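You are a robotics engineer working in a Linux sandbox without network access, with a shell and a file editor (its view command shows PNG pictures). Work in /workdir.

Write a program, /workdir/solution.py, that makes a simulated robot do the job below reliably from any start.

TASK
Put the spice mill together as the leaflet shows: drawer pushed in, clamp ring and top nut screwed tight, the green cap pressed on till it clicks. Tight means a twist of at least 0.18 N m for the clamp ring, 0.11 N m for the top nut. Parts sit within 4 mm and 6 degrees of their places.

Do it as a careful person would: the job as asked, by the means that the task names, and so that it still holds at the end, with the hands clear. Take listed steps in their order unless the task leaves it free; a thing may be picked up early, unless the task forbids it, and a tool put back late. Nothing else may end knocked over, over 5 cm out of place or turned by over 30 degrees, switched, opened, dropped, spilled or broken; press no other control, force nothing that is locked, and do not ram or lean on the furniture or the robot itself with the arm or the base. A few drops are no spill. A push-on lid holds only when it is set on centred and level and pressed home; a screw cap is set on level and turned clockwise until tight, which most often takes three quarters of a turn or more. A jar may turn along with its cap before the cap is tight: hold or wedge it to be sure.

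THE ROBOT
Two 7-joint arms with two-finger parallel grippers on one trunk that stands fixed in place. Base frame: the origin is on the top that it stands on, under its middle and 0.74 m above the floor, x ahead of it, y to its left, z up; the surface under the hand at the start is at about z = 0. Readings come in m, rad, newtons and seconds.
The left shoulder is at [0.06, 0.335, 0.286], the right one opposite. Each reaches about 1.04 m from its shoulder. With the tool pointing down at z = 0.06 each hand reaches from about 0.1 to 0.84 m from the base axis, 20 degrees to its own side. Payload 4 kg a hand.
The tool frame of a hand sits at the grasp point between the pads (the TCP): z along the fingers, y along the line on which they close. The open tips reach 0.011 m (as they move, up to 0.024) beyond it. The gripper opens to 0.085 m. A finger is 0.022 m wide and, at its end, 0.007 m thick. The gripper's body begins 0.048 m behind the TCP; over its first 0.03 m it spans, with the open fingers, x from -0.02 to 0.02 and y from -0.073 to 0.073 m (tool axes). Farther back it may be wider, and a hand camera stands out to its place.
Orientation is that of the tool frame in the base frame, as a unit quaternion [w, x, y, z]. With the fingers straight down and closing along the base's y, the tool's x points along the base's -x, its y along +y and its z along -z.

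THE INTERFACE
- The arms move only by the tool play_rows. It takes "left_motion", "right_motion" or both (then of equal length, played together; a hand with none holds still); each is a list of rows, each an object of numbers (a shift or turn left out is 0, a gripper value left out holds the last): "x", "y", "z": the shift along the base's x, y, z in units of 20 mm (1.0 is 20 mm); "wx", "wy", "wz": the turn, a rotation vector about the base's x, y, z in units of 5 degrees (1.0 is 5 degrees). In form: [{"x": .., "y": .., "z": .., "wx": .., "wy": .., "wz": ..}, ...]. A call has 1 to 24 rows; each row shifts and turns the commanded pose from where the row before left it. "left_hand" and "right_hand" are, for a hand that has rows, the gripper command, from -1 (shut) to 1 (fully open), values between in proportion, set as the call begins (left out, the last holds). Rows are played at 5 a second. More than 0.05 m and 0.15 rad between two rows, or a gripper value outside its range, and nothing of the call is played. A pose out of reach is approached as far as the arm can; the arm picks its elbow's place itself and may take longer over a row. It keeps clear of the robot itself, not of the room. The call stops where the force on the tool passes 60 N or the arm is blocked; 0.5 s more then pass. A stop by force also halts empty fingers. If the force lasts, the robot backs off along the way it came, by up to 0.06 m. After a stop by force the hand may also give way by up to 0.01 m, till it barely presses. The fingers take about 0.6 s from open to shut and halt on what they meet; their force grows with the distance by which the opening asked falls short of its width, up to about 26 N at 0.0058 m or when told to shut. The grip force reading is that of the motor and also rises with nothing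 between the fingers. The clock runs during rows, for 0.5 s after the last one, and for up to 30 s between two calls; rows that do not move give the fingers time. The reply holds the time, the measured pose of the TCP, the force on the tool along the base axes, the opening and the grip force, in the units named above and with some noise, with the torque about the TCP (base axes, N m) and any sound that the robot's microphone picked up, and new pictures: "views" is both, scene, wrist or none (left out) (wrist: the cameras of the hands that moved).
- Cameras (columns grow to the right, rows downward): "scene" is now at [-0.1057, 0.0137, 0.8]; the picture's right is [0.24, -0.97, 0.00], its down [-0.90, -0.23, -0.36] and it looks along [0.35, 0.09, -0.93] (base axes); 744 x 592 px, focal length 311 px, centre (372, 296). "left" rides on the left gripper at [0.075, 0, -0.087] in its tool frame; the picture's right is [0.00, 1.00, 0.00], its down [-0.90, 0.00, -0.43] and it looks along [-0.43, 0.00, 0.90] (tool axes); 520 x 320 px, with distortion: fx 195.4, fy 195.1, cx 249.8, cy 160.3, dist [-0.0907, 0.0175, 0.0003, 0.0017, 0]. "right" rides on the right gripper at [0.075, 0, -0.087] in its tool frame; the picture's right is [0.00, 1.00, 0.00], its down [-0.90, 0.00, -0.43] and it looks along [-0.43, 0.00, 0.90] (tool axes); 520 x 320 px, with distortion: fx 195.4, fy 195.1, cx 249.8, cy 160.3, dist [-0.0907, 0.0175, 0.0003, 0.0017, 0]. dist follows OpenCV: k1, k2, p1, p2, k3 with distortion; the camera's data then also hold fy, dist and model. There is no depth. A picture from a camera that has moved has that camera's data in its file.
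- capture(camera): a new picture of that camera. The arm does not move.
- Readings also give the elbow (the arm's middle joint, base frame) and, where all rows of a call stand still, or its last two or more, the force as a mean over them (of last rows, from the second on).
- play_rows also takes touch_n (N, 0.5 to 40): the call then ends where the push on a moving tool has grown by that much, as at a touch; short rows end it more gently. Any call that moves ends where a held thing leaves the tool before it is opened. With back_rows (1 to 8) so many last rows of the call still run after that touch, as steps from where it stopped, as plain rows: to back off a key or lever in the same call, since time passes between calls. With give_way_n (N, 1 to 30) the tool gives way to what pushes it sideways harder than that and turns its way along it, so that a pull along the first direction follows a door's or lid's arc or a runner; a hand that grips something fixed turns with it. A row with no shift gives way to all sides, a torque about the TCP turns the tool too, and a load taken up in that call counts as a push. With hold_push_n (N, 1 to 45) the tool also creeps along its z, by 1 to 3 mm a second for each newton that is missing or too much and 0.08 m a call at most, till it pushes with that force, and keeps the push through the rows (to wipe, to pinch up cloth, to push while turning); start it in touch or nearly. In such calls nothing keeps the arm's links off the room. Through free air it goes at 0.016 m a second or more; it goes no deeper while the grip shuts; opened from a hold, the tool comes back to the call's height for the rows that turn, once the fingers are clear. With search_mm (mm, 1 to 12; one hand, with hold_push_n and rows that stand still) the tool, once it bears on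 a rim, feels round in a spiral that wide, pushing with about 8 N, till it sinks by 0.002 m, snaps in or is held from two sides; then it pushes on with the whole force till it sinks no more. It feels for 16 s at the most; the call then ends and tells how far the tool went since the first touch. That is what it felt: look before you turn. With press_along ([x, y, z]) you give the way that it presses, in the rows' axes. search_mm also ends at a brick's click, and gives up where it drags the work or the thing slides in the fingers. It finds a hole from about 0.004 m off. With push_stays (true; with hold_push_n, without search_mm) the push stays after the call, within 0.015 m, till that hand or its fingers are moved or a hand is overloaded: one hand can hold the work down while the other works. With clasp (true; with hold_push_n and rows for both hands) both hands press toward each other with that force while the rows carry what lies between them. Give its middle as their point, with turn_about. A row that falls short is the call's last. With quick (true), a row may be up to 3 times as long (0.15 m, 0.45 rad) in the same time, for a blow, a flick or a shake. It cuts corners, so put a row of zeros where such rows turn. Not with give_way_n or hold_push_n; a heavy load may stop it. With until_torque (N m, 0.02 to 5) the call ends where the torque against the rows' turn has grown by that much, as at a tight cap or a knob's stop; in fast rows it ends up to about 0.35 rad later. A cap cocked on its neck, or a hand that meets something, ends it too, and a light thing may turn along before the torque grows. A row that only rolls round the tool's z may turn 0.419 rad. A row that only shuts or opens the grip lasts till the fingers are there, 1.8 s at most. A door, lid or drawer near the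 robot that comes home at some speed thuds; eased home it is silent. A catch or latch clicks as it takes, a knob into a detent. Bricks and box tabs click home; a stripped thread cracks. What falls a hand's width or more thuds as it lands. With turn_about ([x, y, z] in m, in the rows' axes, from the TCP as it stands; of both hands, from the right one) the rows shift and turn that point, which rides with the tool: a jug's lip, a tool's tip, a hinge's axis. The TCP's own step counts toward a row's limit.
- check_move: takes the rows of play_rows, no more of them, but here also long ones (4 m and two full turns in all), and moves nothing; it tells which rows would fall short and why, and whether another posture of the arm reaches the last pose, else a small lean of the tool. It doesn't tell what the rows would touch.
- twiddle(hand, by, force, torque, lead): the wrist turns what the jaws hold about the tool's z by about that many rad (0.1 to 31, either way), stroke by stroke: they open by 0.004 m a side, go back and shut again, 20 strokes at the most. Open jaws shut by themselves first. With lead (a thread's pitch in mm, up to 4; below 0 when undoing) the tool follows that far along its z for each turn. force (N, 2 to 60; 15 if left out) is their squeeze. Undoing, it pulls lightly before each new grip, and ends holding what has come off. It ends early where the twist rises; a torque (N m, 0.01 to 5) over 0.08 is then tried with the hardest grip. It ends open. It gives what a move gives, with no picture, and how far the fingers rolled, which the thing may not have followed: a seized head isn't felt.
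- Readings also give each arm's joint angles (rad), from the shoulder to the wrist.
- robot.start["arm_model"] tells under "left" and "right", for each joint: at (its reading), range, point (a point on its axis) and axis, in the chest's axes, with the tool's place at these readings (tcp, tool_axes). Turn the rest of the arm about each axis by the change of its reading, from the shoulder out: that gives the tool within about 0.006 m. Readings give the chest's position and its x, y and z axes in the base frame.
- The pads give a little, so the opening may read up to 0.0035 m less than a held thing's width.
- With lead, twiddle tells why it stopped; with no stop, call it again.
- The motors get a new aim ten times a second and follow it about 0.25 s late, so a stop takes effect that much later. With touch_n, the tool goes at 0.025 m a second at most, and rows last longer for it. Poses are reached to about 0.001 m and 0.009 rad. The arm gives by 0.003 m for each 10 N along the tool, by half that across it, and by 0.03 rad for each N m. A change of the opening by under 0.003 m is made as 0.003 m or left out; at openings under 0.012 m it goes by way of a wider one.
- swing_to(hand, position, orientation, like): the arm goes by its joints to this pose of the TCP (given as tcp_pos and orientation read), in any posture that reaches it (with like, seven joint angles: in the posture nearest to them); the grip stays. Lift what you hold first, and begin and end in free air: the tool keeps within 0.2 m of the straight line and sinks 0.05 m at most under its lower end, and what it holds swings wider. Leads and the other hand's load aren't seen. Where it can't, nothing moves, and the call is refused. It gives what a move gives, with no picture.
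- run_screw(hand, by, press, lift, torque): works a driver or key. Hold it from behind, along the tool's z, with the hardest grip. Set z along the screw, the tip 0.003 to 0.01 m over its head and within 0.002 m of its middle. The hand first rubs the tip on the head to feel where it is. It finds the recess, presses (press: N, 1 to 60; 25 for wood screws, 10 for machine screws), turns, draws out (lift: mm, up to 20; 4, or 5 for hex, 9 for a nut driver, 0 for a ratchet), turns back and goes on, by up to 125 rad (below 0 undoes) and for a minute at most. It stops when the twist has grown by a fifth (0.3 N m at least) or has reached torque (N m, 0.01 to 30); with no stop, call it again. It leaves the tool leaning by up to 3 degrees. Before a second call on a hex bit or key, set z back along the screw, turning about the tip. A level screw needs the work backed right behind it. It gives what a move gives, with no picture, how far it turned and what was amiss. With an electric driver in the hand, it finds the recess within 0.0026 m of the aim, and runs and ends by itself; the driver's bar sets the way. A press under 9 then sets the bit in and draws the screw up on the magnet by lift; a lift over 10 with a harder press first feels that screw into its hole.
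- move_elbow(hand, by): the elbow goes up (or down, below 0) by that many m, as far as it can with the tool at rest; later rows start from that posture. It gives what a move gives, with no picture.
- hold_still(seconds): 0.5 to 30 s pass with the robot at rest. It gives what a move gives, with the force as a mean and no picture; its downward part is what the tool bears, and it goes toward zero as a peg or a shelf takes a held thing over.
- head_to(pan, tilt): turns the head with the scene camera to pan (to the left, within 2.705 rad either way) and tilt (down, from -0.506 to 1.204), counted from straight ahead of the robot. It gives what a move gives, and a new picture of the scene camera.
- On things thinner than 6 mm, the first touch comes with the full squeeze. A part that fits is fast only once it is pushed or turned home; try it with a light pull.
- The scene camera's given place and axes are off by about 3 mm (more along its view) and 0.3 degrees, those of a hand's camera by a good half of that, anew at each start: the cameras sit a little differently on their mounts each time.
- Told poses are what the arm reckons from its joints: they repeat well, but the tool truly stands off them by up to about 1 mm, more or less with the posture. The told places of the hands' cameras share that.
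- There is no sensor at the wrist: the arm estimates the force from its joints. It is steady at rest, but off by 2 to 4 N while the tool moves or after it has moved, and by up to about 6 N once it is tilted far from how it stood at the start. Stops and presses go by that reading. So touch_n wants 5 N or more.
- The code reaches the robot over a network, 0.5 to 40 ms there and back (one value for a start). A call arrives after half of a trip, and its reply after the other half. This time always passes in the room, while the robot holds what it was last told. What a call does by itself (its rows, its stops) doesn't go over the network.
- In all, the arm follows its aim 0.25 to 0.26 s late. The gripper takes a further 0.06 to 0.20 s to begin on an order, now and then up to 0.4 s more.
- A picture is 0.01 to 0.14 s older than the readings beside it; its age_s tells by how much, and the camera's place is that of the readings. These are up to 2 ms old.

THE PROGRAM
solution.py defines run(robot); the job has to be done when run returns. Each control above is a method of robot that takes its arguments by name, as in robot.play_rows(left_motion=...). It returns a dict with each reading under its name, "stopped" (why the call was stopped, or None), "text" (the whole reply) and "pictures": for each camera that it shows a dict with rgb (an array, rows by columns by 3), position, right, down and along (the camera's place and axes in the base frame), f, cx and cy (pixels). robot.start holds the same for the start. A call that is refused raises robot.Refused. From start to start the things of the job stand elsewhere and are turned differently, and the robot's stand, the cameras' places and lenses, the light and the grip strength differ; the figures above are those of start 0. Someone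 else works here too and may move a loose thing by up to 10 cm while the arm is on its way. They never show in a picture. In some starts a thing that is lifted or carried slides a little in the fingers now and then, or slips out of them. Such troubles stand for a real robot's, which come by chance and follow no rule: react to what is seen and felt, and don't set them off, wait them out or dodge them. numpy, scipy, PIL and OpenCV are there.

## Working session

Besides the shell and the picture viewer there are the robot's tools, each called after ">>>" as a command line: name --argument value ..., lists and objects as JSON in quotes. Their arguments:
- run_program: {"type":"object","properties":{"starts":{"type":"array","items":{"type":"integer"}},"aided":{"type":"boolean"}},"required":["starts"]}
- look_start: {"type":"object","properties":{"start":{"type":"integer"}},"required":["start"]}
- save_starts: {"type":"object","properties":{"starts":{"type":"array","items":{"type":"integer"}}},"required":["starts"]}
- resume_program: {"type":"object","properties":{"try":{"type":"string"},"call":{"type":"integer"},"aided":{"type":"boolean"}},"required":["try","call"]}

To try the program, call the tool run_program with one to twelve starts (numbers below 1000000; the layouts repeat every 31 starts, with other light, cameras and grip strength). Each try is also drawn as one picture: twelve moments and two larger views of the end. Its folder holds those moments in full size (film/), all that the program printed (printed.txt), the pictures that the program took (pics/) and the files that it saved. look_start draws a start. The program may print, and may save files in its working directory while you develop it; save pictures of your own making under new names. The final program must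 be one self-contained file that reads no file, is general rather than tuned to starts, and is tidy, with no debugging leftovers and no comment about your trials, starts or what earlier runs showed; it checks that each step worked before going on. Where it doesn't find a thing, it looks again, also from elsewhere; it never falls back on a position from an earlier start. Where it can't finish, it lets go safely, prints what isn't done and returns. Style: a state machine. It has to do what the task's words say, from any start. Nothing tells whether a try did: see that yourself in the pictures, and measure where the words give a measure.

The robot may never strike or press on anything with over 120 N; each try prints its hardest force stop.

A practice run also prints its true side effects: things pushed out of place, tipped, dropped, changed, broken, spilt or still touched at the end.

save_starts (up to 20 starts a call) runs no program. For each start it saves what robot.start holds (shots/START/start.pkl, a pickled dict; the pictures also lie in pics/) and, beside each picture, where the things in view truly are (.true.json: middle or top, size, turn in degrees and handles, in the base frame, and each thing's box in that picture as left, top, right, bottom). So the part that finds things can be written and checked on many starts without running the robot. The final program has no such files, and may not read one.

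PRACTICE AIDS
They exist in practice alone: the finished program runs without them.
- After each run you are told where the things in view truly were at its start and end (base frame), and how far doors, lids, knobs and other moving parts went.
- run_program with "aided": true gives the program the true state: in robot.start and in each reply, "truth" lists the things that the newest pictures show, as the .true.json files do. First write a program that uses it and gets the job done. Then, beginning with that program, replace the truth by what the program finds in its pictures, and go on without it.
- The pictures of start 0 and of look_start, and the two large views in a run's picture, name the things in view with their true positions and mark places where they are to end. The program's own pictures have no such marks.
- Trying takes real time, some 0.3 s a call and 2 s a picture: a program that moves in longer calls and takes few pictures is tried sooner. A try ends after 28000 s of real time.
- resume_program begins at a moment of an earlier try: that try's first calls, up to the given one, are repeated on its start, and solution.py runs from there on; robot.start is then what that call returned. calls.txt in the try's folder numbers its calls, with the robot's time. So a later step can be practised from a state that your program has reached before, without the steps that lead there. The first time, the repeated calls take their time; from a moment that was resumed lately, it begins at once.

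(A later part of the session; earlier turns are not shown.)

```bash
cd /workdir; cat src/f_plan.py src/g_find.py
```

```text
# ----------------------------------------------------------------------------
# What stands where, and planning grasps and ways between it
# ----------------------------------------------------------------------------

POST = Shape(Lathe([(0, 0), (62, 0), (62, 420), (0, 420)]))
MILL_ROOM = Shape(Lathe([(0, -20), (105, -20), (105, 60), (0, 60)]))
DRAWER_ROOM = Shape(Block((-62, 62), (-205, -60), (-20, 60)))
ROLLING_HAND = Shape(Lathe([(0, 0), (38, 0), (38, 36), (57, 36), (57, 70), (68, 70), (68, 94), (96, 94), (96, 138),
                            (60, 138), (60, 340), (0, 340)]))
CRUISE = 0.075
DRAWER_OUT, DRAWER_LEFT = 0.112, 0.03
PITCHES = range(-165, 181, 15)


class Mishap(Exception):
    """A step did not go as it should."""


class World:
    """The board, the leaflet and the parts, as last seen."""

    def __init__(self, rig):
        self.rig = rig
        self.parts = {part.name: part for part in mill_parts()}
        self.box = self.parts['box']
        self.board = None
        self.reserved = []
        self.fixtures = {'post': (POST, Pose())}
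        for hand in rig.hands:
            self.fixtures[hand.name + ' arm'] = (POST, Pose(level(hand.shoulder)))

    def seat(self, part):
        return self.box.pose @ Pose(np.array(part.seat) * MM)

    def inside_board(self, points):
        """How far these points lie inside the board's outline."""
        return (BOARD.high[:2] - np.abs(self.board.inv(points)[..., :2])).min(-1)

    def outward(self, point):
        """The way out over the board's nearest edge."""
        local = self.board.inv(point)[:2]
        axis = np.argmin(BOARD.high[:2] - np.abs(local))
        return self.board.R[:, axis] * np.sign(local[axis])

    def ground(self, points, margin=0.0):
        return np.where(self.inside_board(points) > -margin, BOARD_TOP, 0.0)

    def standing(self, without=()):
        held = [hand.load.part for hand in self.rig.hands if hand.load]
        return [(part.shape, part.pose) for part in self.parts.values()
                if part.pose and part not in without and part not in held]

    def obstacles(self, hand=None, without=()):
        things = self.standing(without) + list(self.fixtures.values())
        if hand:
            other = self.rig.other(hand)
            things.append((gripper(other.opening), other.pose))
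        return things

    def room(self, shape, pose, things, most=0.02):
        """The gap between a shape and the nearest of these things, as far as it is under `most`."""
        return min([most] + [gap_between(shape, pose, *thing, most) for thing in things])

    def headroom(self, shape, pose):
        points = pose(shape.points)
        return float((points[:, 2] - self.ground(points, 2 * MM)).min())

    def way_room(self, hand, way, opening, without=()):
        things = self.obstacles(hand, without)
        bodies = [(gripper(opening), Pose())] + ([(hand.load.part.shape, hand.load.hold)] if hand.load else [])
        return min(min(self.room(shape, tool @ hold, things), self.headroom(shape, tool @ hold))
                   for tool in way for shape, hold in bodies)

    def route(self, hand, goal, opening):
        """The lowest way to the goal that keeps clear of everything, or None."""
        start = hand.aim
        bodies = [(gripper(opening), Pose())] + ([(hand.load.part.shape, hand.load.hold)] if hand.load else [])
        wanted = min(0.015, 0.7 * self.way_room(hand, [start, goal], opening))
        floor = max(start.p[2], goal.p[2]) if length(goal.p - start.p) < 0.1 else max(
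            tool.p[2] + CRUISE - (tool @ hold)(shape.points)[:, 2].min()
            for tool in (start, goal) for shape, hold in bodies)
        ways = []
        for height in [min(floor, start.p[2], goal.p[2])] * (length(goal.p - start.p) < 0.1) + [
                floor + 0.04 * k for k in range(10)]:
            up, over = (tool.shifted(EZ * max(0.0, height - tool.p[2])) for tool in (start, goal))
            way = hand.across(up, over)
            if up.p[2] > start.p[2] + MM:
                way = hand.straight(start, up) + [up] + way
            if over.p[2] > goal.p[2] + MM:
                way = way + [over] + hand.straight(over, goal)
            halves = [Pose((a.p + b.p) / 2, b.R) for a, b in zip([start] + way, way)]
            if self.way_room(hand, way + halves, opening) >= wanted:
                ways.append((max(hand.strain(tool, roll=False) for tool in way), len(ways), way))
                if ways[-1][0] < 1:
                    break
        return min(ways)[2] if ways else None

    def free_spots(self, part, count):
        """Flat places within easy reach of both hands where there is most room around a part."""
        spots = np.array([self.board([x, y, 0]) for x in np.arange(-0.26, 0.13, 0.02)
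                          for y in np.arange(-0.4, 0.41, 0.02)])
        spots[:, 2] = self.ground(spots)
        spread = np.hypot(*(part.shape.high - part.shape.low)[:2]) / 2
        spots = spots[np.abs(self.inside_board(spots)) > spread + 0.01]
        room = np.full(len(spots), 0.07 + spread)
        for shape, pose in self.obstacles(without=[part]) + self.reserved:
            outline = pose(shape.points[::3])[:, :2]
            room = np.minimum(room, np.linalg.norm(spots[:, None, :2] - outline, axis=2).min(1))
            room[shape.distance(pose.inv(spots + 5 * MM * EZ)) < 0] = 0
        awkward = np.array([sum(max(0, hand.strain(Pose(spot + 0.02 * EZ, frame(-EZ, EX)), roll=False) - 0.5)
                                for hand in self.rig.hands) for spot in spots])
        merit = room - 0.02 * np.minimum(awkward, 3) + 2 * spots[:, 2] - 0.03 * np.linalg.norm(spots - part.middle, axis=1)
        chosen = []
        for spot in spots[np.argsort(-merit)]:
            if len(chosen) < count and all(length(spot - other) > 0.05 for other in chosen):
                chosen.append(spot)
        return chosen


@dataclass(eq=False)
class Grasp:
    """A way to hold a part: `hold` is the part's pose in the tool's frame."""
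    part: Part
    handle: Handle
    hand: Hand
    hold: Pose
    pitch: float
    opening: float = WIDEST

    @property
    def width(self):
        return self.handle.width * MM

    def tool(self, pose):
        """The tool's pose when the part has this one."""
        return pose @ self.hold.inv


def tool_axes(part, handle, pitches):
    """Orientations of the tool, in the part's frame, that close across a handle."""
    first = bearing(part.pose.R.T @ np.cross(EZ, part.pose.z)) if part.pose.tilt > 3 else 0
    for side in first + np.arange(0, 360, 15) if handle.wall is None else (handle.wall, handle.wall + 180):
        closing = heading(side)
        for pitch in pitches:
            z = about(closing, pitch) @ -EZ
            R = np.column_stack([np.cross(closing, z), closing, z])
            if abs((part.pose.R @ closing)[2]) < 0.45 and angle(part.pose.R @ z, -EZ) < 68:
                yield R, pitch


def holds(handle, R, pitch):
    """Poses of the part in a tool so turned, the firmest first."""
    tip = tip_reach(handle.width * MM)
    if pitch == 0:
        return [Pose(handle.point(handle.low + rise) - R[:, 2] * tip, R).inv for rise in (0, 1.5, 3)]
    line = np.array([handle.point(h) for h in np.linspace(handle.low - 1, handle.high, 12)])
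    options = []
    for height, depth, aside in itertools.product(np.linspace(handle.low + 2, handle.high - 2, 4),
                                                  (2, 4, 7), (0, -4, 4, -7, 7)):
        hold = Pose(handle.point(height) - R @ [aside * MM, 0, tip - depth * MM], R).inv
        inside = hold(line)
        cover = np.clip(np.minimum(11 * MM - np.abs(inside[:, 0]), tip - inside[:, 2]), 0, 3 * MM).mean()
        options.append((-cover + 0.01 * MM * abs(aside), len(options), hold))
    return [hold for cover, _, hold in sorted(options) if cover < -1.2 * MM]


class Planner:
    """Chooses the hand and the grasp for taking a part from where it is to one of several poses."""

    APPROACH = 0.045

    def __init__(self, world):
        self.world = world

    def ease(self, hand, tool):
        """The cost of reaching for this pose; infinite where the arm cannot."""
        strain = max(hand.strain(tool), hand.strain(tool.shifted(-self.APPROACH * tool.z)))
        return strain + length(level(tool.p - hand.shoulder)) if strain < 1 else np.inf

    def pads_clear(self, grasp, pose):
        tip, half = tip_reach(grasp.width), grasp.width / 2
        corners = grasp.tool(pose)(list(itertools.product(
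            (-0.011, 0.011), (-half - 0.01, -half, half, half + 0.01), (tip, tip - 0.03))))
        return (corners[:, 2] - self.world.ground(corners, 2 * MM)).min() > 0.6 * MM

    def room(self, grasp, pose):
        """The least gap round the open hand on its way in to a part with this pose."""
        world, tool, shape = self.world, grasp.tool(pose), gripper(grasp.opening)
        if world.headroom(shape, tool) < 0 or gap_between(shape, tool, grasp.part.shape, pose, MM) < 0:
            return -1.0
        things = world.obstacles(without=[grasp.part])
        return min(world.room(shape, tool.shifted(-back * tool.z), things) for back in (0, 0.02, self.APPROACH))

    def options(self, part, handles, pitches, hands):
        found = []
        for handle in handles:
            for R, pitch in tool_axes(part, handle, pitches):
                poses = holds(handle, R, pitch)
                for hand in hands if poses else ():
                    tool = part.pose @ poses[0].inv
                    cost = self.ease(hand, tool) + angle(tool.z, -EZ) / 60
                    if np.isfinite(cost):
                        found.append((cost, [Grasp(part, handle, hand, hold, pitch) for hold in poses]))
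        return sorted(found, key=lambda option: option[0])

    def choose(self, part, handles, pitches, goals=None, hands=None, dislike=None):
        """The best grasp and where it takes the part; `goals(grasp)` lists the poses that would do."""
        best = (np.inf, None, None)
        for cost, grasps in self.options(part, handles, pitches, hands or self.world.rig.hands):
            if cost >= best[0]:
                break
            cost += dislike(grasps[0]) if dislike else 0
            grasps = [grasp for grasp in grasps if self.pads_clear(grasp, part.pose)]
            if cost >= best[0] or not grasps:
                continue
            cost += self.crowding(grasps[0], part.pose)
            if goals is None:
                best = min(best, (cost, grasps[0], None), key=lambda option: option[0])
                continue
            ends = [(cost + extra + self.ease(grasps[0].hand, grasps[0].tool(goal)), goal)
                    for extra, goal in goals(grasps[0])] if cost < best[0] else []
            for total, goal in sorted(ends, key=lambda end: end[0])[:6]:
                grasp = next((grasp for grasp in grasps if self.pads_clear(grasp, goal)), None)
                if grasp and total < best[0]:
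                    grasp.opening = grasps[0].opening
                    total += self.tightness(self.room(grasp, goal)) + (
                        0 if grasp is grasps[0] else self.tightness(self.room(grasp, part.pose)))
                    best = min(best, (total, grasp, goal), key=lambda option: option[0])
        return best[1:]

    def crowding(self, grasp, pose):
        """Sets how wide the hand opens for a grasp, and gives the cost of the things around it."""
        costs = []
        for spare, cost in ((14 * MM, 0), (7 * MM, 0.4)):
            grasp.opening = min(WIDEST, grasp.width + spare)
            costs.append((cost + self.tightness(self.room(grasp, pose)), grasp.opening))
            if costs[-1][0] < 0.4:
                break
        cost, grasp.opening = min(costs)
        return cost

    @staticmethod
    def tightness(room):
        return np.inf if room < 1.5 * MM else 2 * max(0.0, 1 - room / 0.012) ** 2

    def site(self):
        """Where to build the mill, and the parts that have to be cleared from there."""
        world, box = self.world, self.world.box
        drawer = world.parts['drawer']
        sites = [(0.6, Pose(world.board([x, y, BOARD_TOP]), about(EZ, yaw)))
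                 for x in np.arange(-0.07, 0.071, 0.02) for y in np.arange(-0.34, 0.341, 0.02)
                 for yaw in range(0, 360, 15) if abs(world.board([x, y, 0])[1]) < 0.16]
        if box.pose.tilt < 1 and world.inside_board(box.pose(BOX.solids[0].corners)).min() > -0.01:
            sites.append((0, box.pose))
        loose = [part for part in world.parts.values() if part is not box and part.pose]
        outlines = [(part, part.pose(part.shape.points[::4])) for part in loose]
        outlines += [(None, pose(shape.points[::4])) for shape, pose in world.fixtures.values()]
        outlines = [(part, points[points[:, 2] < 0.15]) for part, points in outlines]
        ranked = []
        for cost, site in sites:
            cost += 3 * length(level(site.p) - [0.32, 0, 0]) + length(site.p - box.pose.p)
            blockers = []
            for part, points in outlines:
                local = level(site.inv(points))
                gap = np.hypot(local[:, 0], local[:, 1]).min() - MILL_ROOM.high[0]
                if part is not drawer:
                    gap = min(gap, DRAWER_ROOM.distance(local).min())
                cost += 0.3 * np.clip(1 - gap / 0.04, 0, 1)
                if gap < 0:
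                    cost += np.inf if part is None or part.name == 'spindle' else 1
                    blockers.append(part)
            ranked.append((cost, len(ranked), site, blockers))
        for cost, _, site, blockers in sorted(ranked):
            if np.isfinite(cost) and self.workable(site):
                return site, blockers
        raise Mishap('there is no place to build the mill')

    def workable(self, site):
        """Whether both hands can work over a box standing here, and the left or right one at its drawer."""
        hands, drawer = self.world.rig.hands, self.world.parts['drawer']
        if any(hand.strain(Pose(site(height * EZ), frame(-EZ, EX)), roll=False) > 0.4
               for hand in hands for height in (0.08, 0.3)):
            return False
        front = drawer.handles[0].point(10) + np.array(drawer.seat) * MM
        hand = min(hands, key=lambda hand: length(hand.shoulder - drawer.middle))
        tools = [[site @ Pose(front - out * EY, frame(-EZ, side * EX)) for out in (DRAWER_OUT, 0)] for side in (1, -1)]
        return all(hand.strain(tool, roll=False) < 0.6 for tool in tools[0]) and all(
            self.world.room(gripper(0.02), pair[0], self.world.fixtures.values()) > 0.015 for pair in tools)

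    def crank_stop(self, hand):
        """A pose in which the shut fingers stand in the crank's way, clear of the hand that turns the nut."""
        world, crank = self.world, self.world.parts['crank']
        axis = world.seat(crank).p + 7 * MM * EZ
        tip, shape = tip_reach(0), gripper(0)
        options = []
        for ahead, slope, skew, roll in itertools.product(range(35, 326, 15), (10, 20, 30, 40), (0, 30, -30),
                                                          (0, 45, -45, 90, -90)):
            side = crank.pose.yaw - ahead
            z = -heading(side + skew) * np.cos(np.radians(slope)) - EZ * np.sin(np.radians(slope))
            p = axis + PIN[0] * heading(side) - (tip - 10 * MM) * z
            tool = Pose(p, frame(z, EZ) @ about(EZ, roll))
            strain = max(hand.strain(tool.shifted(-back * z)) for back in (0, self.APPROACH))
            options.append((strain + abs(skew) / 100 + abs(roll) / 300 + ahead / 1000, len(options), strain, tool))
        things = world.obstacles() + [(ROLLING_HAND, world.seat(world.parts['top nut']))]
        for _, _, strain, tool in sorted(options):
            if strain < 1 and min(world.room(shape, tool.shifted(-back * tool.z), things)
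                                  for back in (0, self.APPROACH)) > 0.009:
                return tool
        raise Mishap('the %s hand cannot reach the crank' % hand.name)


# ----------------------------------------------------------------------------
# Finding things in pictures
# ----------------------------------------------------------------------------

LEAFLET_LEAN = 28.7
FAINT, CLEAR = 0.14, 0.23


def find_board(view):
    poses = [Pose([0.33, 0, 0], about(EZ, yaw)) for yaw in np.arange(-6, 6.1, 1.0)]
    return find_shape(BOARD, view, poses, grid(5, 120, 300, 0), freedom((10, 10, 0.1), (0.01, 0.01, 1)))


def find_leaflet(view, board):
    pose = board @ Pose([BOARD.high[0], 0, 0], about(EY, LEAFLET_LEAN))
    return find_shape(LEAFLET, view, [pose], grid(4, 40, 320, 0), freedom((10, 10, 3), (0.3, 2, 2)))


def board_white(views, board):
    """The board's colour as one camera shows it."""
    spots = board(grid(10, 120, 400, 0) + BOARD_TOP * EZ)
    samples = np.vstack([view.lookup(view.rgb, uv)[view.shows(uv)] for view in views for uv in [view.pixels(spots)]])
    return np.median(samples[samples.min(1) >= np.median(samples.min(1))], axis=0)


def floor_cells(centre, reach, step):
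    xs, ys = (np.arange(-r, r, step) for r in reach)
    return np.stack(np.meshgrid(xs, ys, 0.0, indexing='ij'), -1)[:, :, 0] + level(centre)


def find_clutter(world, views):
    """Large things beside the board that do not look like the table, as one low shape."""
    step = 6
    cells = floor_cells(world.board.p, (0.2, 0.72), step * MM)
    beside = world.inside_board(cells) < -0.004
    odd, seen = np.zeros((2, *beside.shape))
    for view in views:
        uv = view.pixels(cells + 0.01 * EZ)
        shown = view.shows(uv) & beside & (unit(view.camera.p - cells)[..., 2] > 0.55)
        tone = np.log(view.lookup(view.rgb, uv) + 8)
        chroma = tone[..., :2] - tone[..., 1:]
        odd += shown & (np.linalg.norm(chroma - np.median(chroma[shown], axis=0), axis=2) > 0.12)
        seen += shown
    solid = ndimage.binary_fill_holes(ndimage.binary_closing(odd > 0.6 * seen, iterations=1))
    solid = ndimage.binary_opening(solid, ndimage.iterate_structure(ndimage.generate_binary_structure(2, 1), 4))
    blocks = []
    for row, line in zip(cells[::2] / MM, solid[::2]):
        for run, in ndimage.find_objects(ndimage.label(line)[0]):
            blocks.append(Block(row[0, 0] + [-step, step], row[[run.start, run.stop - 1], 1] + [-step, step], (0, 30)))
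    return Shape(*blocks) if blocks else None


class Search:
    """The search for one loose part in some pictures, however it lies."""

    CELL = 3 * MM

    def __init__(self, world, part, views):
        self.world, self.part, self.views = world, part, views
        self.shape, self.colour = part.shape, part.colour
        if part.name == 'spindle' and 'holder' not in world.fixtures:
            self.shape, self.colour = SPINDLE_IN_HOLDER, None
        self.size = self.shape.high - self.shape.low
        self.foot = np.ptp(self.shape.points[self.shape.points[:, 2] < 12 * MM * (not part.round) + MM], axis=0).max()
        rim = world.board(BOARD.creases(MM)[0])
        heaps = [block.corners for block in world.fixtures['clutter'][0].solids] if 'clutter' in world.fixtures else []
        self.telling = {view: view.likeness(self.colour) * (view.clear & ~view.covered(heaps))
                        * (1 - view.nearness(view.pixels(rim))) for view in views}

    def likely_spots(self, centre, reach, count):
        """Places near the centre where edges of the part's colour run all ways, the likeliest first."""
        cells = floor_cells(centre, reach, self.CELL)
        slender = self.shape is SPINDLE_IN_HOLDER
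        heights = np.array([0.15, 0.7, 0.95]) * self.size[2] if slender else [0.6 * self.size[2]]
        spread = (0.15 if slender else 0.3) * max(self.size[:2]) / self.CELL
        merit = 1.0
        for height in heights:
            total, weight = 0.0, 0.3
            for view in self.views:
                edges = view.directions * self.telling[view][..., None]
                edges = np.dstack([edges, np.linalg.norm(edges, axis=2)]).astype(np.float32)
                uv = view.pixels(cells + (BOARD_TOP / 2 + height) * EZ)
                seen = view.shows(uv) * np.clip((unit(view.camera.p - cells)[..., 2] - 0.45) / 0.3, 0, 1)
                edges = cv2.GaussianBlur(view.sample(cv2.GaussianBlur(edges, (0, 0), 1), uv), (0, 0), spread)
                total = total + seen * (edges[..., 2] - (0 if slender else 0.8) * np.linalg.norm(edges[..., :2], axis=2))
                weight = weight + seen
            merit = merit * cv2.GaussianBlur(total / weight, (0, 0), 1) ** (1 / len(heights))
        self.merit = merit
        peaks = (merit == ndimage.maximum_filter(merit, int(3 * spread) | 1)) & (merit > 0.2 * merit.max())
        return cells[peaks][np.argsort(-merit[peaks])[:count]]

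    def resting(self, R, spot, ground):
        return Pose(level(spot - R @ self.shape.middle) + EZ * (ground - (self.shape.points @ R[2]).min()), R)

    def rests(self, spot, tumbled):
        """Poses in which the part may lie with its middle over a spot: flat, on the board's edge, or tumbled."""
        world, part = self.world, self.part
        period = 90 if part is world.box else 360
        count = round(period / min(20.0, np.degrees(7 * MM / self.shape.radius)))
        turns = [about(EZ, period * k / count) for k in range(count)]
        grounds = {world.ground(spot, side * (4 * MM + self.foot / 4)).item() for side in (-1, 1)}
        if tumbled:
            return [self.resting(R @ about(EX, tilt), spot, ground) for tilt in part.tumbles for ground in grounds
                    for R in (turns[:1] if part.round and tilt == 180 else turns)]
        upright = turns[:1] if part.round else turns
        poses = [self.resting(R, spot, ground) for R in upright for ground in grounds]
        if -self.shape.radius < world.inside_board(spot) < self.shape.radius / 2:
            steepest = min(40.0, np.degrees(2 * BOARD_TOP / self.foot))
            poses += [self.resting(about(np.cross(EZ, world.outward(spot)), share * steepest) @ R, spot, 0.0)
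                      for R in upright for share in ((0.5, 0.75, 1) if part.round else (0.6,))]
        return poses

    def settle(self, guess, views):
        """Fits the part from a guess; one that is all but flat on the ground is fitted as flat."""
        least = min(12.0, np.degrees(0.4 * BOARD_TOP / self.foot))
        pose = guess
        if abs(wrap(guess.tilt, 180)) > least:
            by_edge = abs(self.world.inside_board(guess(self.shape.middle))) < self.shape.radius
            prior = freedom(3, 8) if by_edge else freedom((3, 3, 1), (2, 2, 12))
            pose = fit_shape(self.shape, guess, views, prior).pose
        if abs(wrap(pose.tilt, 180)) > least:
            return pose
        R = swung(pose.z, EZ * np.sign(pose.z[2])) @ pose.R
        middle = pose(self.shape.middle)
        flat = self.resting(R, middle, self.world.ground(middle, 0.15 * self.foot).item())
        return fit_shape(self.shape, flat, views, freedom((4, 4, 0.3), (0.05, 0.05, 0.1 if self.part.round else 4))).pose

    def plausibility(self, pose):
        """Parts mostly stand flat, and they neither hover nor sink into the board."""
        points = pose(self.shape.points)
        sunk = np.minimum(BOARD_TOP - points[:, 2], self.world.inside_board(points)).max()
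        astray = max(0.0, sunk - 2 * MM, self.world.headroom(self.shape, pose) - 2 * MM)
        return (1 if pose.tilt < 1 else 0.95) / (1 + (astray / (4 * MM)) ** 2)

    def right_way_up(self, pose, view):
        """For a part with one open end: whether the end in sight has the dark hole that it should, from 0.5 to 1."""
        facing = unit(view.camera.p - pose.p) @ pose.z
        if self.shape not in (NUT, CAP) or abs(facing) < 0.4:
            return 1.0
        height = self.size[2] * (facing > 0) * EZ
        middle, rim = (np.log(view.lookup(view.rgb, view.pixels(pose(
            [height + radius * heading(a) for a in range(0, 360, 30)]))).mean(1) + 8) for radius in (MM, 5.5 * MM))
        hole = np.clip((np.median(rim) - np.quantile(middle, 0.25) - 0.2) / 0.3, 0, 1)
        return 1 - 0.5 * abs(hole - (facing < 0))

    def sight(self, view, pose):
        """The share of the part that is in a picture and not behind anything."""
        points = pose(self.shape.points[::3])
        return (view.shows(view.pixels(points)) & view.unscreened(points)).mean()

    def quality(self, pose, views):
        """How well a pose fits: the part's edges have to be in the pictures, and the pictures' edges on the part."""
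        shown, wanted, explained, present = 0.0, 1e-9, 0.0, 1e-9
        for view in views:
            points, tangents = view.edges(self.shape, pose, 1.2)
            if len(points) < 8:
                continue
            uv, normals = view.normals(pose(points), tangents @ pose.R.T)
            body = np.zeros(view.clear.shape, np.uint8)
            cv2.fillConvexPoly(body, cv2.convexHull(np.round(uv).astype(np.int32)), 1)
            weight = 1 - 0.6 * view.lookup(cv2.erode(body, np.ones((3, 3), np.uint8)), uv)
            agreement = view.agreement(uv, normals) * view.lookup(view.likeness(self.colour), uv)
            shown += weight @ agreement * self.right_way_up(pose, view)
            wanted += weight.sum() + 8
            region = cv2.dilate(body, np.ones((9, 9), np.uint8)) > 0
            strength = (view.directions[region] ** 2).sum(1) * self.telling[view][region]
            explained += strength @ view.nearness(uv)[region]
            present += strength.sum()
        whole = max(self.sight(view, pose) for view in views)
        return max(shown, 0) / wanted * explained / present * min(1, whole + 0.1) ** 1.5 * self.plausibility(pose)

    def fit_near(self, spot, tumbled):
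        """The best fit of the part near a spot."""
        shape = self.shape
        upright = self.resting(np.eye(3), spot, BOARD_TOP / 2)
        sight = [self.sight(view, upright) ** 3 / length(view.camera.p - spot) ** 2 for view in self.views]
        views = [self.views[k] for k in np.argsort(sight)[::-1][:3] if sight[k] >= 0.3 * max(sight)]
        poses = self.rests(spot, tumbled)
        broad = (2 * shape.radius if tumbled else length(self.size[:2])) / MM
        shifts = grid(np.clip(broad / 30, 1.5, 3.5), 4 + broad / 4, 4 + broad / 4, 0)
        scores = np.array([sweep(shape, views[:2], pose, shifts, self.colour) for pose in poses])
        fits = [self.settle(poses[k].shifted(shifts[np.argmax(scores[k])]), views) for k in np.argsort(-scores.max(1))[:6]]
        f = max((Fit(pose, self.quality(pose, views)) for pose in fits), key=lambda fit: fit.support); f.views = views
        return f

    def best(self, spots):
        """The best fit of the part near any of these spots."""
        best = Fit(None)
        small = self.shape.radius < 0.035
        for tumbled in (False, True)[:1 + (bool(self.part.tumbles) and self.shape is self.part.shape)]:
            for spot in spots:
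                if small or best.support < (FAINT if tumbled else CLEAR):
                    fit = self.fit_near(level(spot), tumbled)
                    LOG.append(fit)
                    best = max(best, fit, key=lambda fit: fit.support)
        return best

    def anywhere(self, centre, reach):
        return self.best(self.likely_spots(centre, reach, 6))
LOG = []


def plate_signs(view, pose):
    """For each quarter turn of a box so posed, how clearly the brass plate of its front shows; None if out of sight."""
    tone = np.log(view.rgb + 8)
    signs = []
    for quarter in range(4):
        side = pose @ Pose(R=about(EZ, 90 * quarter))
        strips = [side(grid(1, 6, 0, 2) * [2, 1, 1] + np.array([x, -60, 59]) * MM) for x in (0, -38, 38)]
        if unit(view.camera.p - strips[0][0]) @ -side.R[:, 1] < 0.35 or not all(
                (view.shows(view.pixels(strip)) & view.unscreened(strip)).mean() > 0.8 for strip in strips):
            signs.append(None)
            continue
        brass = [np.median(view.lookup(tone, view.pixels(strip)) @ [-1, 2, -1]) for strip in strips]
        signs.append(brass[0] - max(brass[1:]))
    return signs
```

```bash
cd /workdir; cat src/h_skills.py exlib.py ex.py
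```

```text
# ----------------------------------------------------------------------------
# Moving, looking and handling parts
# ----------------------------------------------------------------------------


class Worker:
    """What the robot can do with a part."""

    def __init__(self, robot):
        self.rig = Rig(robot)
        self.world = World(self.rig)
        self.planner = Planner(self.world)

    # ---- moving ----

    def resting_pose(self, hand):
        return Pose(level(hand.shoulder) + 0.36 * heading(70 * hand.side) + 0.33 * EZ, frame(-EZ, EX))

    def park(self, hand):
        if length(hand.aim.p - self.resting_pose(hand).p) > 0.02:
            self.travel(hand, self.resting_pose(hand), alone=False)

    def travel(self, hand, goal, opening=None, alone=True):
        if alone:
            self.park(self.rig.other(hand))
        way = self.world.route(hand, goal, max(hand.opening, opening or 0))
        if way is None:
            raise Mishap('no free way for the %s hand' % hand.name)
        stopped = self.rig.play({hand: way}, {hand: opening})
        roomy = self.world.way_room(hand, [hand.pose, goal], hand.opening) >= 0.02
        if stopped and not (roomy and 'reach' in stopped and length(goal.p - hand.pose.p) < 0.06):
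            raise Mishap(stopped)
        if roomy and (abs(hand.joints[2]) > 0.5 or not hand.sure):
            self.expect_no_stop(self.rig.swing(hand, goal))
        if length(hand.pose.p - goal.p) > 0.004:
            self.expect_no_stop(self.rig.grip(hand, opening))
        if length(hand.pose.p - goal.p) > 0.004 or length(turn_between(hand.pose.R, goal.R)) > 0.04:
            hand.aim, hand.sure = hand.pose, False
            raise Mishap('the %s hand fell short of its goal' % hand.name)

    def expect_no_stop(self, stopped):
        if stopped:
            raise Mishap(stopped)

    def slide(self, hand, goal, opening=None, stride=0.015):
        self.expect_no_stop(self.rig.move(hand, goal, opening, stride))

    def lower(self, hand, goal, force=10, stride=0.005):
        """Goes straight to the goal or till something is touched; gives how far short it ended."""
        way = unit(goal.p - hand.aim.p)
        self.expect_no_stop(self.rig.touch(hand, goal, force, stride))
        return float((goal.p - hand.pose.p) @ way)

    def feel_in(self, hand, seat, slack, twist=0):
        """Lowers the load to within `slack` of its seat, and feels round for the hole wherever it bears earlier."""
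        for _ in range(8):
            goal = Pose([*hand.aim.p[:2], seat.p[2] - MM], hand.aim.R)
            if self.lower(hand, goal, 5, 1.5 * MM) < slack + MM:
                return
            self.peck(hand, seat, twist)
        raise Mishap('the %s does not go down' % hand.load.part.name)

    def peck(self, hand, seat, twist):
        """Dabs the load on a rim, each time where the hole is now likeliest, till it sinks."""
        steps = np.arange(-20, 21) * 0.2 * MM
        places = np.stack(np.meshgrid(steps, steps), -1)
        chance = (1 + ((places / [MM, 0.7 * MM]) ** 2).sum(-1) / 4) ** -3
        rim, place, lag = hand.pose.p[2], np.zeros(2), level(hand.aim.p - hand.pose.p)
        axis = (seat @ hand.load.hold).p
        for k in range(40):
            def pose(height, degrees, place=place):
                tool = Pose(level(seat([*place, 0])) + (rim + height * MM) * EZ, seat.R)
                return tool.turned(about(EZ, degrees), axis + tool.p - seat.p).shifted(lag)

            turns = np.linspace(-twist, twist, 2 * twist // 7 + 1) * (-1) ** k
            lifted = hand.aim.shifted((rim + 2 * MM - hand.aim.p[2]) * EZ)
            way = [lifted] * 2 + hand.straight(lifted, pose(2.5, turns[0])) + [pose(2.5, turns[0]), pose(-0.5, turns[0])]
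            self.expect_no_stop(self.rig.play({hand: way + [pose(-2.5, degrees) for degrees in turns]}))
            lagging = level(hand.aim.p - hand.pose.p)
            tried = place + (seat.R.T @ (lag - lagging))[:2]
            print('   peck', k, place * 1e3, tried * 1e3, round((hand.pose.p[2] - rim) * 1e3, 1), hand.force)
            if hand.pose.p[2] < rim - 1.5 * MM:
                return
            lag = (lag + lagging) / 2
            chance *= 1 - 0.9 * np.exp(-(np.linalg.norm(places - tried, axis=-1) / (0.55 * MM)) ** 4)
            place = places.reshape(-1, 2)[np.argmax(ndimage.gaussian_filter(chance, 1.8))]
        raise Mishap('the %s finds no hole' % hand.load.part.name)

    # ---- looking ----

    def look(self, hand, subject=()):
        view, = self.rig.look(hand)
        view.screens = self.world.standing(without=subject)
        if hand.load and hand.load.part not in subject:
            view.screens.append((hand.load.part.shape, view.tool @ hand.load.hold))
        return view

    def viewpoint(self, part, R):
        """A pose of a tool so turned from which its camera has the part in the middle."""
        distance = max(0.175, 0.09 + 1.5 * part.shape.radius)
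        return Pose(part.middle - R @ MOUNT(EZ * distance), R)

    def calibrate(self, hand):
        """Finds where the hand's camera truly sits, from views of the box with the wrist rolled."""
        box = self.world.box
        rows, found = [], []
        for roll in (-110, 0, 110):
            above = box.pose([0, 0, 0.14])
            self.travel(hand, Pose(above, hand.unrolled(above, -EZ) @ about(EZ, roll)), WIDEST)
            view = self.look(hand, [box])
            fit = fit_shape(BOX, box.pose, [view], freedom(10, (0.2, 0.2, 5)), (6, 4, 3, 2, 1.2, 0.8))
            rows.append(np.hstack([np.eye(3)[:, :2], -view.tool.R]))
            found.append(fit.pose.p - [0, 0, BOARD_TOP])
        rows, found = np.vstack(rows), np.concatenate(found)
        solution = np.linalg.lstsq(rows, found, rcond=None)[0]
        print('calib', hand.name, solution * 1e3, np.abs(rows @ solution - found).max() * 1e3, fit.support)
        hand.mount = hand.mount.shifted(solution[2:])
        box.pose = Pose([*solution[:2], BOARD_TOP], about(EZ, fit.pose.yaw))

    # ---- taking and letting go ----

    def close_on(self, grasp):
        hand, part = grasp.hand, grasp.part
        tool = grasp.tool(part.pose)
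        self.travel(hand, tool.shifted(-Planner.APPROACH * tool.z), grasp.opening)
        if self.lower(hand, tool) > 2.5 * MM:
            raise Mishap('the fingers met something on their way to the ' + part.name)
        self.expect_no_stop(self.rig.grip(hand, 0))
        if not -4 * MM < hand.opening - grasp.width < 2 * MM:
            raise Mishap('the fingers did not close on the ' + part.name)
        seen = (hand.pose.inv @ part.pose).p - grasp.hold.p
        grasp.hold = grasp.hold.shifted(seen * [1, 0, 1])
        hand.load = grasp

    def let_go(self, hand, back=Planner.APPROACH):
        grasp = hand.load
        grasp.part.pose = hand.pose @ grasp.hold
        hand.load = None
        self.rig.grip(hand, grasp.opening)
        self.slide(hand, hand.aim.shifted(-back * hand.aim.z))

    def take(self, part, handles, pitches, goals=None, dislike=None):
        """Plans a grasp, looks again from close by, and lifts the part. Gives the grasp and its goal."""
        hands = None
        for _ in range(3):
            grasp, goal = self.planner.choose(part, handles, pitches, goals, hands, dislike)
            if grasp is None:
                return None, None
            before = part.pose
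            self.inspect(grasp)
            if length(part.pose.p - before.p) < 5 * MM and length(turn_between(before.R, part.pose.R)) < 0.06:
                self.close_on(grasp)
                self.slide(grasp.hand, grasp.hand.aim.shifted(0.035 * EZ))
                return grasp, goal
        raise Mishap('the %s does not stay where it is seen' % part.name)

    def set_down(self, hand, goal):
        tool = hand.load.tool(goal)
        self.travel(hand, tool.shifted(0.02 * EZ))
        if self.lower(hand, tool.shifted(-MM * EZ)) > 8 * MM:
            raise Mishap('something lies where the %s was to go' % hand.load.part.name)
        self.let_go(hand)

    def move_part(self, part, goals):
        grasp, goal = self.take(part, part.handles, PITCHES, goals)
        if grasp is None:
            raise Mishap('no grasp moves the ' + part.name)
        self.set_down(grasp.hand, goal)

    def restage(self, part):
        """Moves a part to a free flat spot and stands it up there; from upside down it is laid on its side."""
        spots = self.world.free_spots(part, 5)
        shape = part.shape
        overturned = part.pose.tilt > 115

        def goals(grasp):
            closing = grasp.hold.R[1]
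            R = about(closing, -90 * np.sign(grasp.pitch)) if overturned else np.eye(3)
            foot = R @ shape.middle * [1, 1, 0] + EZ * (shape.points @ R[2]).min()
            poses = [(0.1 * rank, Pose(spot, about(EZ, yaw)) @ Pose(-foot, R))
                     for rank, spot in enumerate(spots) for yaw in range(0, 360, 30)]
            leans = [angle(grasp.tool(pose).z, -EZ) for _, pose in poses[:1]]
            return [(cost + leans[0] / 60, pose) for cost, pose in poses] if leans[0] < 68 else []

        self.move_part(part, goals)
class Dev(Worker):
    k = 0
    def inspect(w, g):
        part, h = g.part, g.hand
        w.travel(h, w.viewpoint(part, g.tool(part.pose).R), g.opening)
        v = w.look(h, [part]); Dev.k += 1; keep(v, 'see%d_%s' % (Dev.k, part.name), w)
        f = fit_shape(part.shape, part.pose, [v], freedom((5, 5, 0.3), (0.1, 0.1, 0.1 if part.round else 3)), (4, 3, 2, 1.2, 0.8))
        print(part.name, h.name, 'seen', (f.pose.p - part.pose.p) * 1e3, round(f.support, 2), 'open', g.opening, 'pitch', g.pitch); part.pose = Pose([*f.pose.p[:2], float(w.world.ground(f.pose.p))], about(EZ, f.pose.yaw))
    def take(w, part, *a, **k):
        for _ in range(3):
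            try: return Worker.take(w, part, *a, **k)
            except Mishap as e:
                print('RETRY', part.name, e); h = min(w.rig.hands, key=lambda h: h.pose.p[2]); h.load = None
                w.rig.grip(h, h.opening + 0.01); w.slide(h, h.aim.shifted(0.1 * EZ)); w.look(h)
                t = w.rig.robot.truth(part.name); R = about(EZ, t['yaw']); part.pose = Pose(np.array(t['centre']) - R @ part.shape.middle, R); tt(w, part.name)
        raise Mishap('gave up')
def take(w, name, goals=None):
    part = w.world.parts[name]
    if name == 'spindle': hold = w.world.fixtures.pop('holder')
    g, goal = w.take(part, part.fitting_handles, [0], goals)
    if g is None:
        w.restage(part); tt(w, name); g, goal = w.take(part, part.fitting_handles, [0], goals)
    tell(w, g.hand, 'taken')
    if name == 'spindle': w.world.fixtures['holder'] = hold
    return g
def inhand(w, h, tag, v=None):
    g = h.load
    if v is None: v = w.look(h, [g.part]); keep(v, tag, w)
    v.screens = []
    f = fit_shape(g.part.shape, g.hold, [v], freedom((2, 0.5, 3), (0.5 if g.part.round else 2, 2, 0.1 if g.part.round else 2)), (3, 2, 1.2, 0.8), [v.tool])
    m = g.part.shape.middle
    print(tag, 'hold', g.hold(m) * 1e3, 'fit-', (f.pose(m) - g.hold(m)) * 1e3, np.degrees(turn_between(g.hold.R, f.pose.R)), round(f.support, 2), f.samples)
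    return f
def spun(w, g, seat):
    h = g.hand
    return min((seat @ Pose(R=about(EZ, a)) for a in range(0, 360, 15)), key=lambda s: abs(h.roll(g.tool(s))))
def see_box(w, h, tag):
    box = w.world.box
    v = w.look(h, [box]); keep(v, tag, w)
    t = w.rig.robot.truth('box'); c = np.array([*t['centre'][:2], 0.012])
    if length(c - box.pose.p) > 0.003 or abs(wrap(t['yaw'] - box.pose.yaw)) > 2: print('BOX MOVED', c - box.pose.p, t['yaw'] - box.pose.yaw); box.pose = Pose(c, about(EZ, t['yaw']))
    f = fit_shape(BOX, box.pose, [v], freedom((5, 5, 0.5), (0.1, 0.1, 3)), (4, 3, 2, 1.2, 0.8))
    print(tag, 'box', (f.pose.p - box.pose.p) * 1e3, round(wrap(f.pose.yaw - box.pose.yaw), 2), round(f.support, 2), f.samples)
    box.pose = Pose(f.pose.p, about(EZ, f.pose.yaw))
    return v
def do_drawer(w):
    W = w.world; d = W.parts['drawer']
    g = take(w, 'drawer', lambda g: [(0, W.seat(d).shifted(-DRAWER_OUT * W.box.pose.R[:, 1]))]); h = g.hand
    out = -W.box.pose.R[:, 1]
    w.travel(h, g.tool(W.seat(d)).shifted(0.11 * out + 0.003 * EZ))
    v = see_box(w, h, 'front'); f = inhand(w, h, 'front', v); g.hold = f.pose
    out = -W.box.pose.R[:, 1]
    w.slide(h, g.tool(W.seat(d)).shifted(0.11 * out + 0.004 * EZ)); v = see_box(w, h, 'front2'); inhand(w, h, 'front2', v); tt(w, 'drawer', 'box')
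    w.lower(h, g.tool(W.seat(d)).shifted(0.03 * out + 0.004 * EZ)); see_box(w, h, 'front3'); tt(w, 'drawer', 'box')
    w.let_go(h, 0.04)
    T = Pose(W.box.pose([0, -0.135, 0.022]) + EZ * tip_reach(0), h.aim.R)
    w.slide(h, Pose([*T.p[:2], h.aim.p[2]], T.R), 0); w.slide(h, T)
    w.slide(h, T.shifted(-0.041 * out), stride=0.005); tell(w, h, 'pushed')
    w.slide(h, h.aim.shifted(0.015 * out)); w.slide(h, h.aim.shifted(0.08 * EZ)); see_box(w, h, 'shut'); tt(w, 'drawer', 'box')
    d.pose = W.seat(d)
def over(w, name, hover):
    W = w.world; b = W.parts[name]; g = take(w, name); h = g.hand
    w.travel(h, g.tool(spun(w, g, W.seat(b))).shifted(hover * EZ))
    v = see_box(w, h, name + '_over'); inhand(w, h, name + '_over', v)
    return b, g, h, g.tool(spun(w, g, W.seat(b)))
def done(w, h, b, back=0.05):
    w.let_go(h, back); b.pose = Pose(w.world.seat(b).p, about(EZ, b.pose.yaw)); b.fitted = True; keep(w.look(h), b.name + '_done', w); tt(w, b.name, 'box'); mark(w, b.name.split()[0] + '_done')
def search(w, h, mm=4, n=8, tag='search'):
    t = w.rig.reply['time']; p = h.pose.p
    s = w.rig.play({h: [h.aim] * 2}, hold_push_n=n, search_mm=mm)
    print(tag, 'dt', round(w.rig.reply['time'] - t, 1), 'went', (h.pose.p - p) * 1e3, 'F', h.force, '|', w.rig.robot.said())
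def resync(w, h, T):
    w.slide(h, T); w.slide(h, T); h.aim, h.sure = h.pose, True; w.slide(h, T)
def probe(w, h, goal, n=5, stride=0.001):
    way = unit(goal.p - h.aim.p); t = w.rig.reply['time']
    w.expect_no_stop(w.rig.touch(h, goal, n, stride)); s = float((goal.p - h.pose.p) @ way)
    print('  probe short', round(s * 1e3, 1), 'xy err', (h.pose.p - goal.p)[:2] * 1e3, 'F', h.force, 'stopped' if w.rig.reply['stopped'] else '', round(w.rig.reply['time'] - t, 1))
    return s
def aim_at(w, g, tag):
    h, b = g.hand, g.part
    v = see_box(w, h, tag); f = inhand(w, h, tag, v)
    return g.tool(spun(w, g, w.world.seat(b)))
def dither(w, h, T, n=7):
    g = h.load; D = []; tl = []
    for k in range(n):
        w.slide(h, T.shifted(np.array([1, -1, 1]) * (k * 1.43e-3 * (1 if k % 2 else -1)) * 0.5))
        v = w.look(h, [g.part]); t = w.rig.robot.truth(g.part.name); D.append(np.array(t['centre']) - v.tool.p); tl.append(t['tilt'])
    D = np.array(D) * 1e3; m = (D.max(0) + D.min(0)) / 2
    print('DITHER base', m, 'tool', v.tool.R.T @ m, 'spread', D.max(0) - D.min(0), 'tilt', tl, 'tool z', v.tool.z[:2] * 57.3); keep(v, 'dith%d' % w.rig.robot.n, w); inhand(w, h, 'd', v)

def aimed(w, g, tag):
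    h, b = g.hand, g.part
    v = see_box(w, h, tag); v.screens = []
    f = fit_shape(b.shape, g.hold, [v], freedom((2, 0.3, 0.2), (0.1, 0.1, 0.1 if b.round else 2)), (3, 2, 1.2, 0.8), [v.tool]); m = b.shape.middle
    print(tag, 'hold', g.hold(m) * 1e3, 'tight', (f.pose(m) - g.hold(m)) * 1e3, round(f.support, 2))
    f2 = fit_shape(b.shape, g.hold, [v], freedom(3, (4, 4, 0.1 if b.round else 4)), (4, 3, 2, 1.2, 0.8), [v.tool])
    print('    free', (f2.pose(m) - g.hold(m)) * 1e3, np.degrees(turn_between(g.hold.R, f2.pose.R)), round(f2.support, 2)); tt(w, b.name)
    g.hold = f2.pose if b.name == 'hopper' else g.hold.shifted((f.pose(m) - g.hold(m)) * [1, 0, 0])
def put(w, name, entry, slack=0.002, stop=0.0, hover=0.03, twist=0):
    W = w.world; b = W.parts[name]; g = take(w, name); h = g.hand
    w.travel(h, g.tool(spun(w, g, W.seat(b))).shifted((entry + hover) * EZ)); mark(w, name.split()[0] + '_over')
    aimed(w, g, name + '_over'); T = g.tool(spun(w, g, W.seat(b)))
    w.slide(h, T.shifted((entry + 0.004) * EZ)); print('    err', T.inv(h.pose.p)[:2] * 1e3)
    try: w.feel_in(h, T.shifted(stop * EZ), slack, twist)
    except Mishap as e: print('MISHAP', e)
    print(name, 'in', T.inv(h.pose.p) * 1e3, 'F', h.force); keep(w.look(h), name + '_in', w); tt(w, name, 'box')
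    return b, g, h, T
def rolled(h, p, roll): return Pose(p, h.unrolled(p, -EZ) @ about(EZ, roll))
def roll_way(h, p, start, end, sink=0.0, step=23.0):
    n = int(np.ceil(abs(end - start) / step)); return [Pose(p - EZ * sink * k / n, h.unrolled(p, -EZ) @ about(EZ, start + (end - start) * k / n)) for k in range(1, n + 1)]
def strokes(w, h, g, pitch, torque, n, step=23.0, span=130):
    name = g.part.name; p = np.array([*w.world.box.pose.p[:2], h.pose.p[2]])
    for k in range(n):
        w.rig.grip(h, g.width + 0.008); p[2] = h.pose.p[2]
        w.slide(h, Pose(p, h.aim.R)); w.rig.play({h: roll_way(h, p, h.roll(h.aim), -span)}); w.rig.grip(h, 0); m0 = h.moment; f0 = h.force
        s = w.rig.play({h: roll_way(h, p, -span, span, pitch * 2 * span / 360, step)}, until_torque=torque)
        print('stroke', k, 't', w.rig.reply['time'], 'roll', round(h.roll(h.pose)), 'z', round(h.pose.p[2] * 1e3, 1), 'M', m0[2], h.moment[2], 'F', f0, h.force, w.rig.robot.said()[:150]); w.look(h); tt(w, name, 'box')
        if s: return s

def screw(w, h, name, pitch, torque, n=5, by=9.0):
    for k in range(n):
        r = w.rig.twiddle(h, by=by, force=20, torque=torque, lead=pitch); tell(w, h, 'tw'); keep(w.look(h), name.split()[0] + '_tw%d' % k, w); tt(w, name, 'box')
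        if r['stopped']: print({k: v for k, v in r.items() if not k.startswith(('left', 'right', 'chest', 'head', 'text', 'pictures', 'truth'))}); break

def in_hand(w, g, v, tag):
    b = g.part; v.screens = []
    f = find_shape(b.shape, v, [g.hold], grid(1, 8, 0, 0), freedom((2, .3, .2), (.1, .1, .1 if b.round else 2)), v.tool)
    print(tag, 'in hand', (f.pose.p - g.hold.p) * 1e3, np.degrees(turn_between(g.hold.R, f.pose.R)), round(f.support, 2), f.samples); tt(w, b.name)
    g.hold = Pose(g.hold.p + (f.pose.p - g.hold.p) * [1, 0, 0], f.pose.R if not b.round else g.hold.R)
def relocate(w, v, name, prior, shifts=None):
    p = w.world.parts[name]; v.screens = w.world.standing(without=[p]) + [(h.load.part.shape, h.pose @ h.load.hold) for h in w.rig.hands if h.load]
    f = fit_shape(p.shape, p.pose, [v], prior, (2, 1.5, 1.2, 0.8))
    print('  fit', name, f.pose.p * 1e3, np.degrees(turn_between(p.pose.R, f.pose.R)), round(f.support, 2), f.samples); tt(w, name); p.pose = f.pose
def see_crank(w, v):
    W = w.world; c = W.parts['crank']; v.screens = W.standing(without=[c]) + [(h.load.part.shape, h.pose @ h.load.hold) for h in w.rig.hands if h.load]
    f = find_shape(CRANK, v, [Pose(W.seat(c).p, about(EZ, a)) for a in range(0, 360, 2)], grid(1.5, 3, 3, 0), freedom((2, 2, 0.3), (0.7, 0.7, 3)))
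    print('  crank', f.pose.p * 1e3, round(f.pose.yaw, 1), round(f.pose.tilt, 1), round(f.support, 2), f.samples, 'pin', f.pose(PIN + 0.0455 * EZ) * 1e3); tt(w, 'crank'); c.pose = f.pose
def put2(w, name, entry, slack=0.003, twist=0, hover=0.03):
    W = w.world; b = W.parts[name]; g = take(w, name); h = g.hand
    def seat():
        if name in ('knob', 'cap'): return Pose(W.parts['crank'].pose(PIN + 0.0455 * EZ) * [1, 1, 0] + EZ * W.seat(b).p[2])
        return Pose([*W.parts['lid'].pose.p[:2], W.seat(b).p[2]], W.box.pose.R)
    T = g.tool(spun(w, g, seat())); w.travel(h, T.shifted((entry + hover) * EZ - 0.035 * T.R[:, 0])); mark(w, name.split()[0] + '_over')
    v = see_box(w, h, name + '_over'); relocate(w, v, 'lid', freedom((2, 2, 0.2), 0.1))
    if name in ('knob', 'cap'): see_crank(w, v)
    in_hand(w, g, v, name); T = g.tool(spun(w, g, seat()))
    w.slide(h, T.shifted((entry + 0.012) * EZ))
    w.slide(h, T.shifted((entry + 0.004) * EZ)); print('    err', T.inv(h.pose.p)[:2] * 1e3)
    try: w.feel_in(h, T, slack, twist)
    except Mishap as e: print('MISHAP', e)
    print(name, 'in', T.inv(h.pose.p) * 1e3, 'F', h.force); keep(w.look(h), name + '_in', w); tt(w, name, 'spindle')
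    return b, g, h, T

def run(robot):
    t0 = time.time(); s = Spy(robot); w = Dev(s); W = w.world; L, R = rig_hands = w.rig.hands
    w.rig.play({h: h.across(h.aim, w.resting_pose(h)) for h in w.rig.hands})
    v = w.rig.overview(0); keep(v, 'scene'); W.board = find_board(v).pose; W.fixtures['leaflet'] = (LEAFLET, find_leaflet(v, W.board).pose)
    stops = np.linspace(-0.05, 0.39, 5) + 0.075
    for k in range(5):
        goals = {L: Pose([0.32, W.board.p[1] + stops[-1 - k], 0.2], frame(-EZ, -EY)), R: Pose([0.32, W.board.p[1] - stops[k], 0.2], frame(-EZ, EY))}
        st = w.rig.play({h: h.across(h.aim, goals[h]) for h in goals})
        for h, v in zip(w.rig.hands, w.rig.look(L, R)): keep(v, 'sv%d%s' % (k, h.name), w)
        print(k, st, [(round(h.roll(h.pose)), round(h.joints[2], 2), round(length(h.pose.p - goals[h].p) * 1e3, 1)) for h in goals])
    save('T0', s.T); print(time.time() - t0, w.rig.reply['time'])
    board = W.board; from_truth(w); W.board = board
    for p in sorted(W.parts.values(), key=lambda p: p.middle[1]):
        t = s.truth(p.name)
        if t['tilt'] == 0 and p.name not in ('top nut', 'cap', 'knob', 'crank'): continue
        h = L if p.middle[1] > 0 else R
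        opts = [w.viewpoint(p, h.unrolled(p.middle, -EZ) @ about(EZ, r)) for h in (h,) for r in ((-45, 45) if t['tilt'] else (0,))]
        if max(h.strain(o) for o in opts) > 1:
            h = w.rig.other(h); opts = [w.viewpoint(p, h.unrolled(p.middle, -EZ) @ about(EZ, r)) for r in ((-45, 45) if t['tilt'] else (0,))]
        for k, o in enumerate(opts):
            if h.strain(o) > 1 or W.room(gripper(0.085), o, W.obstacles()) < 0.01: print('skip', p.name); continue
            try: w.travel(h, o, 0.06)
            except Mishap as e: print(p.name, e); continue
            keep(w.look(h), 'cu_%s%d' % (p.name, k), w)
    print(time.time() - t0, w.rig.reply['time'])
```

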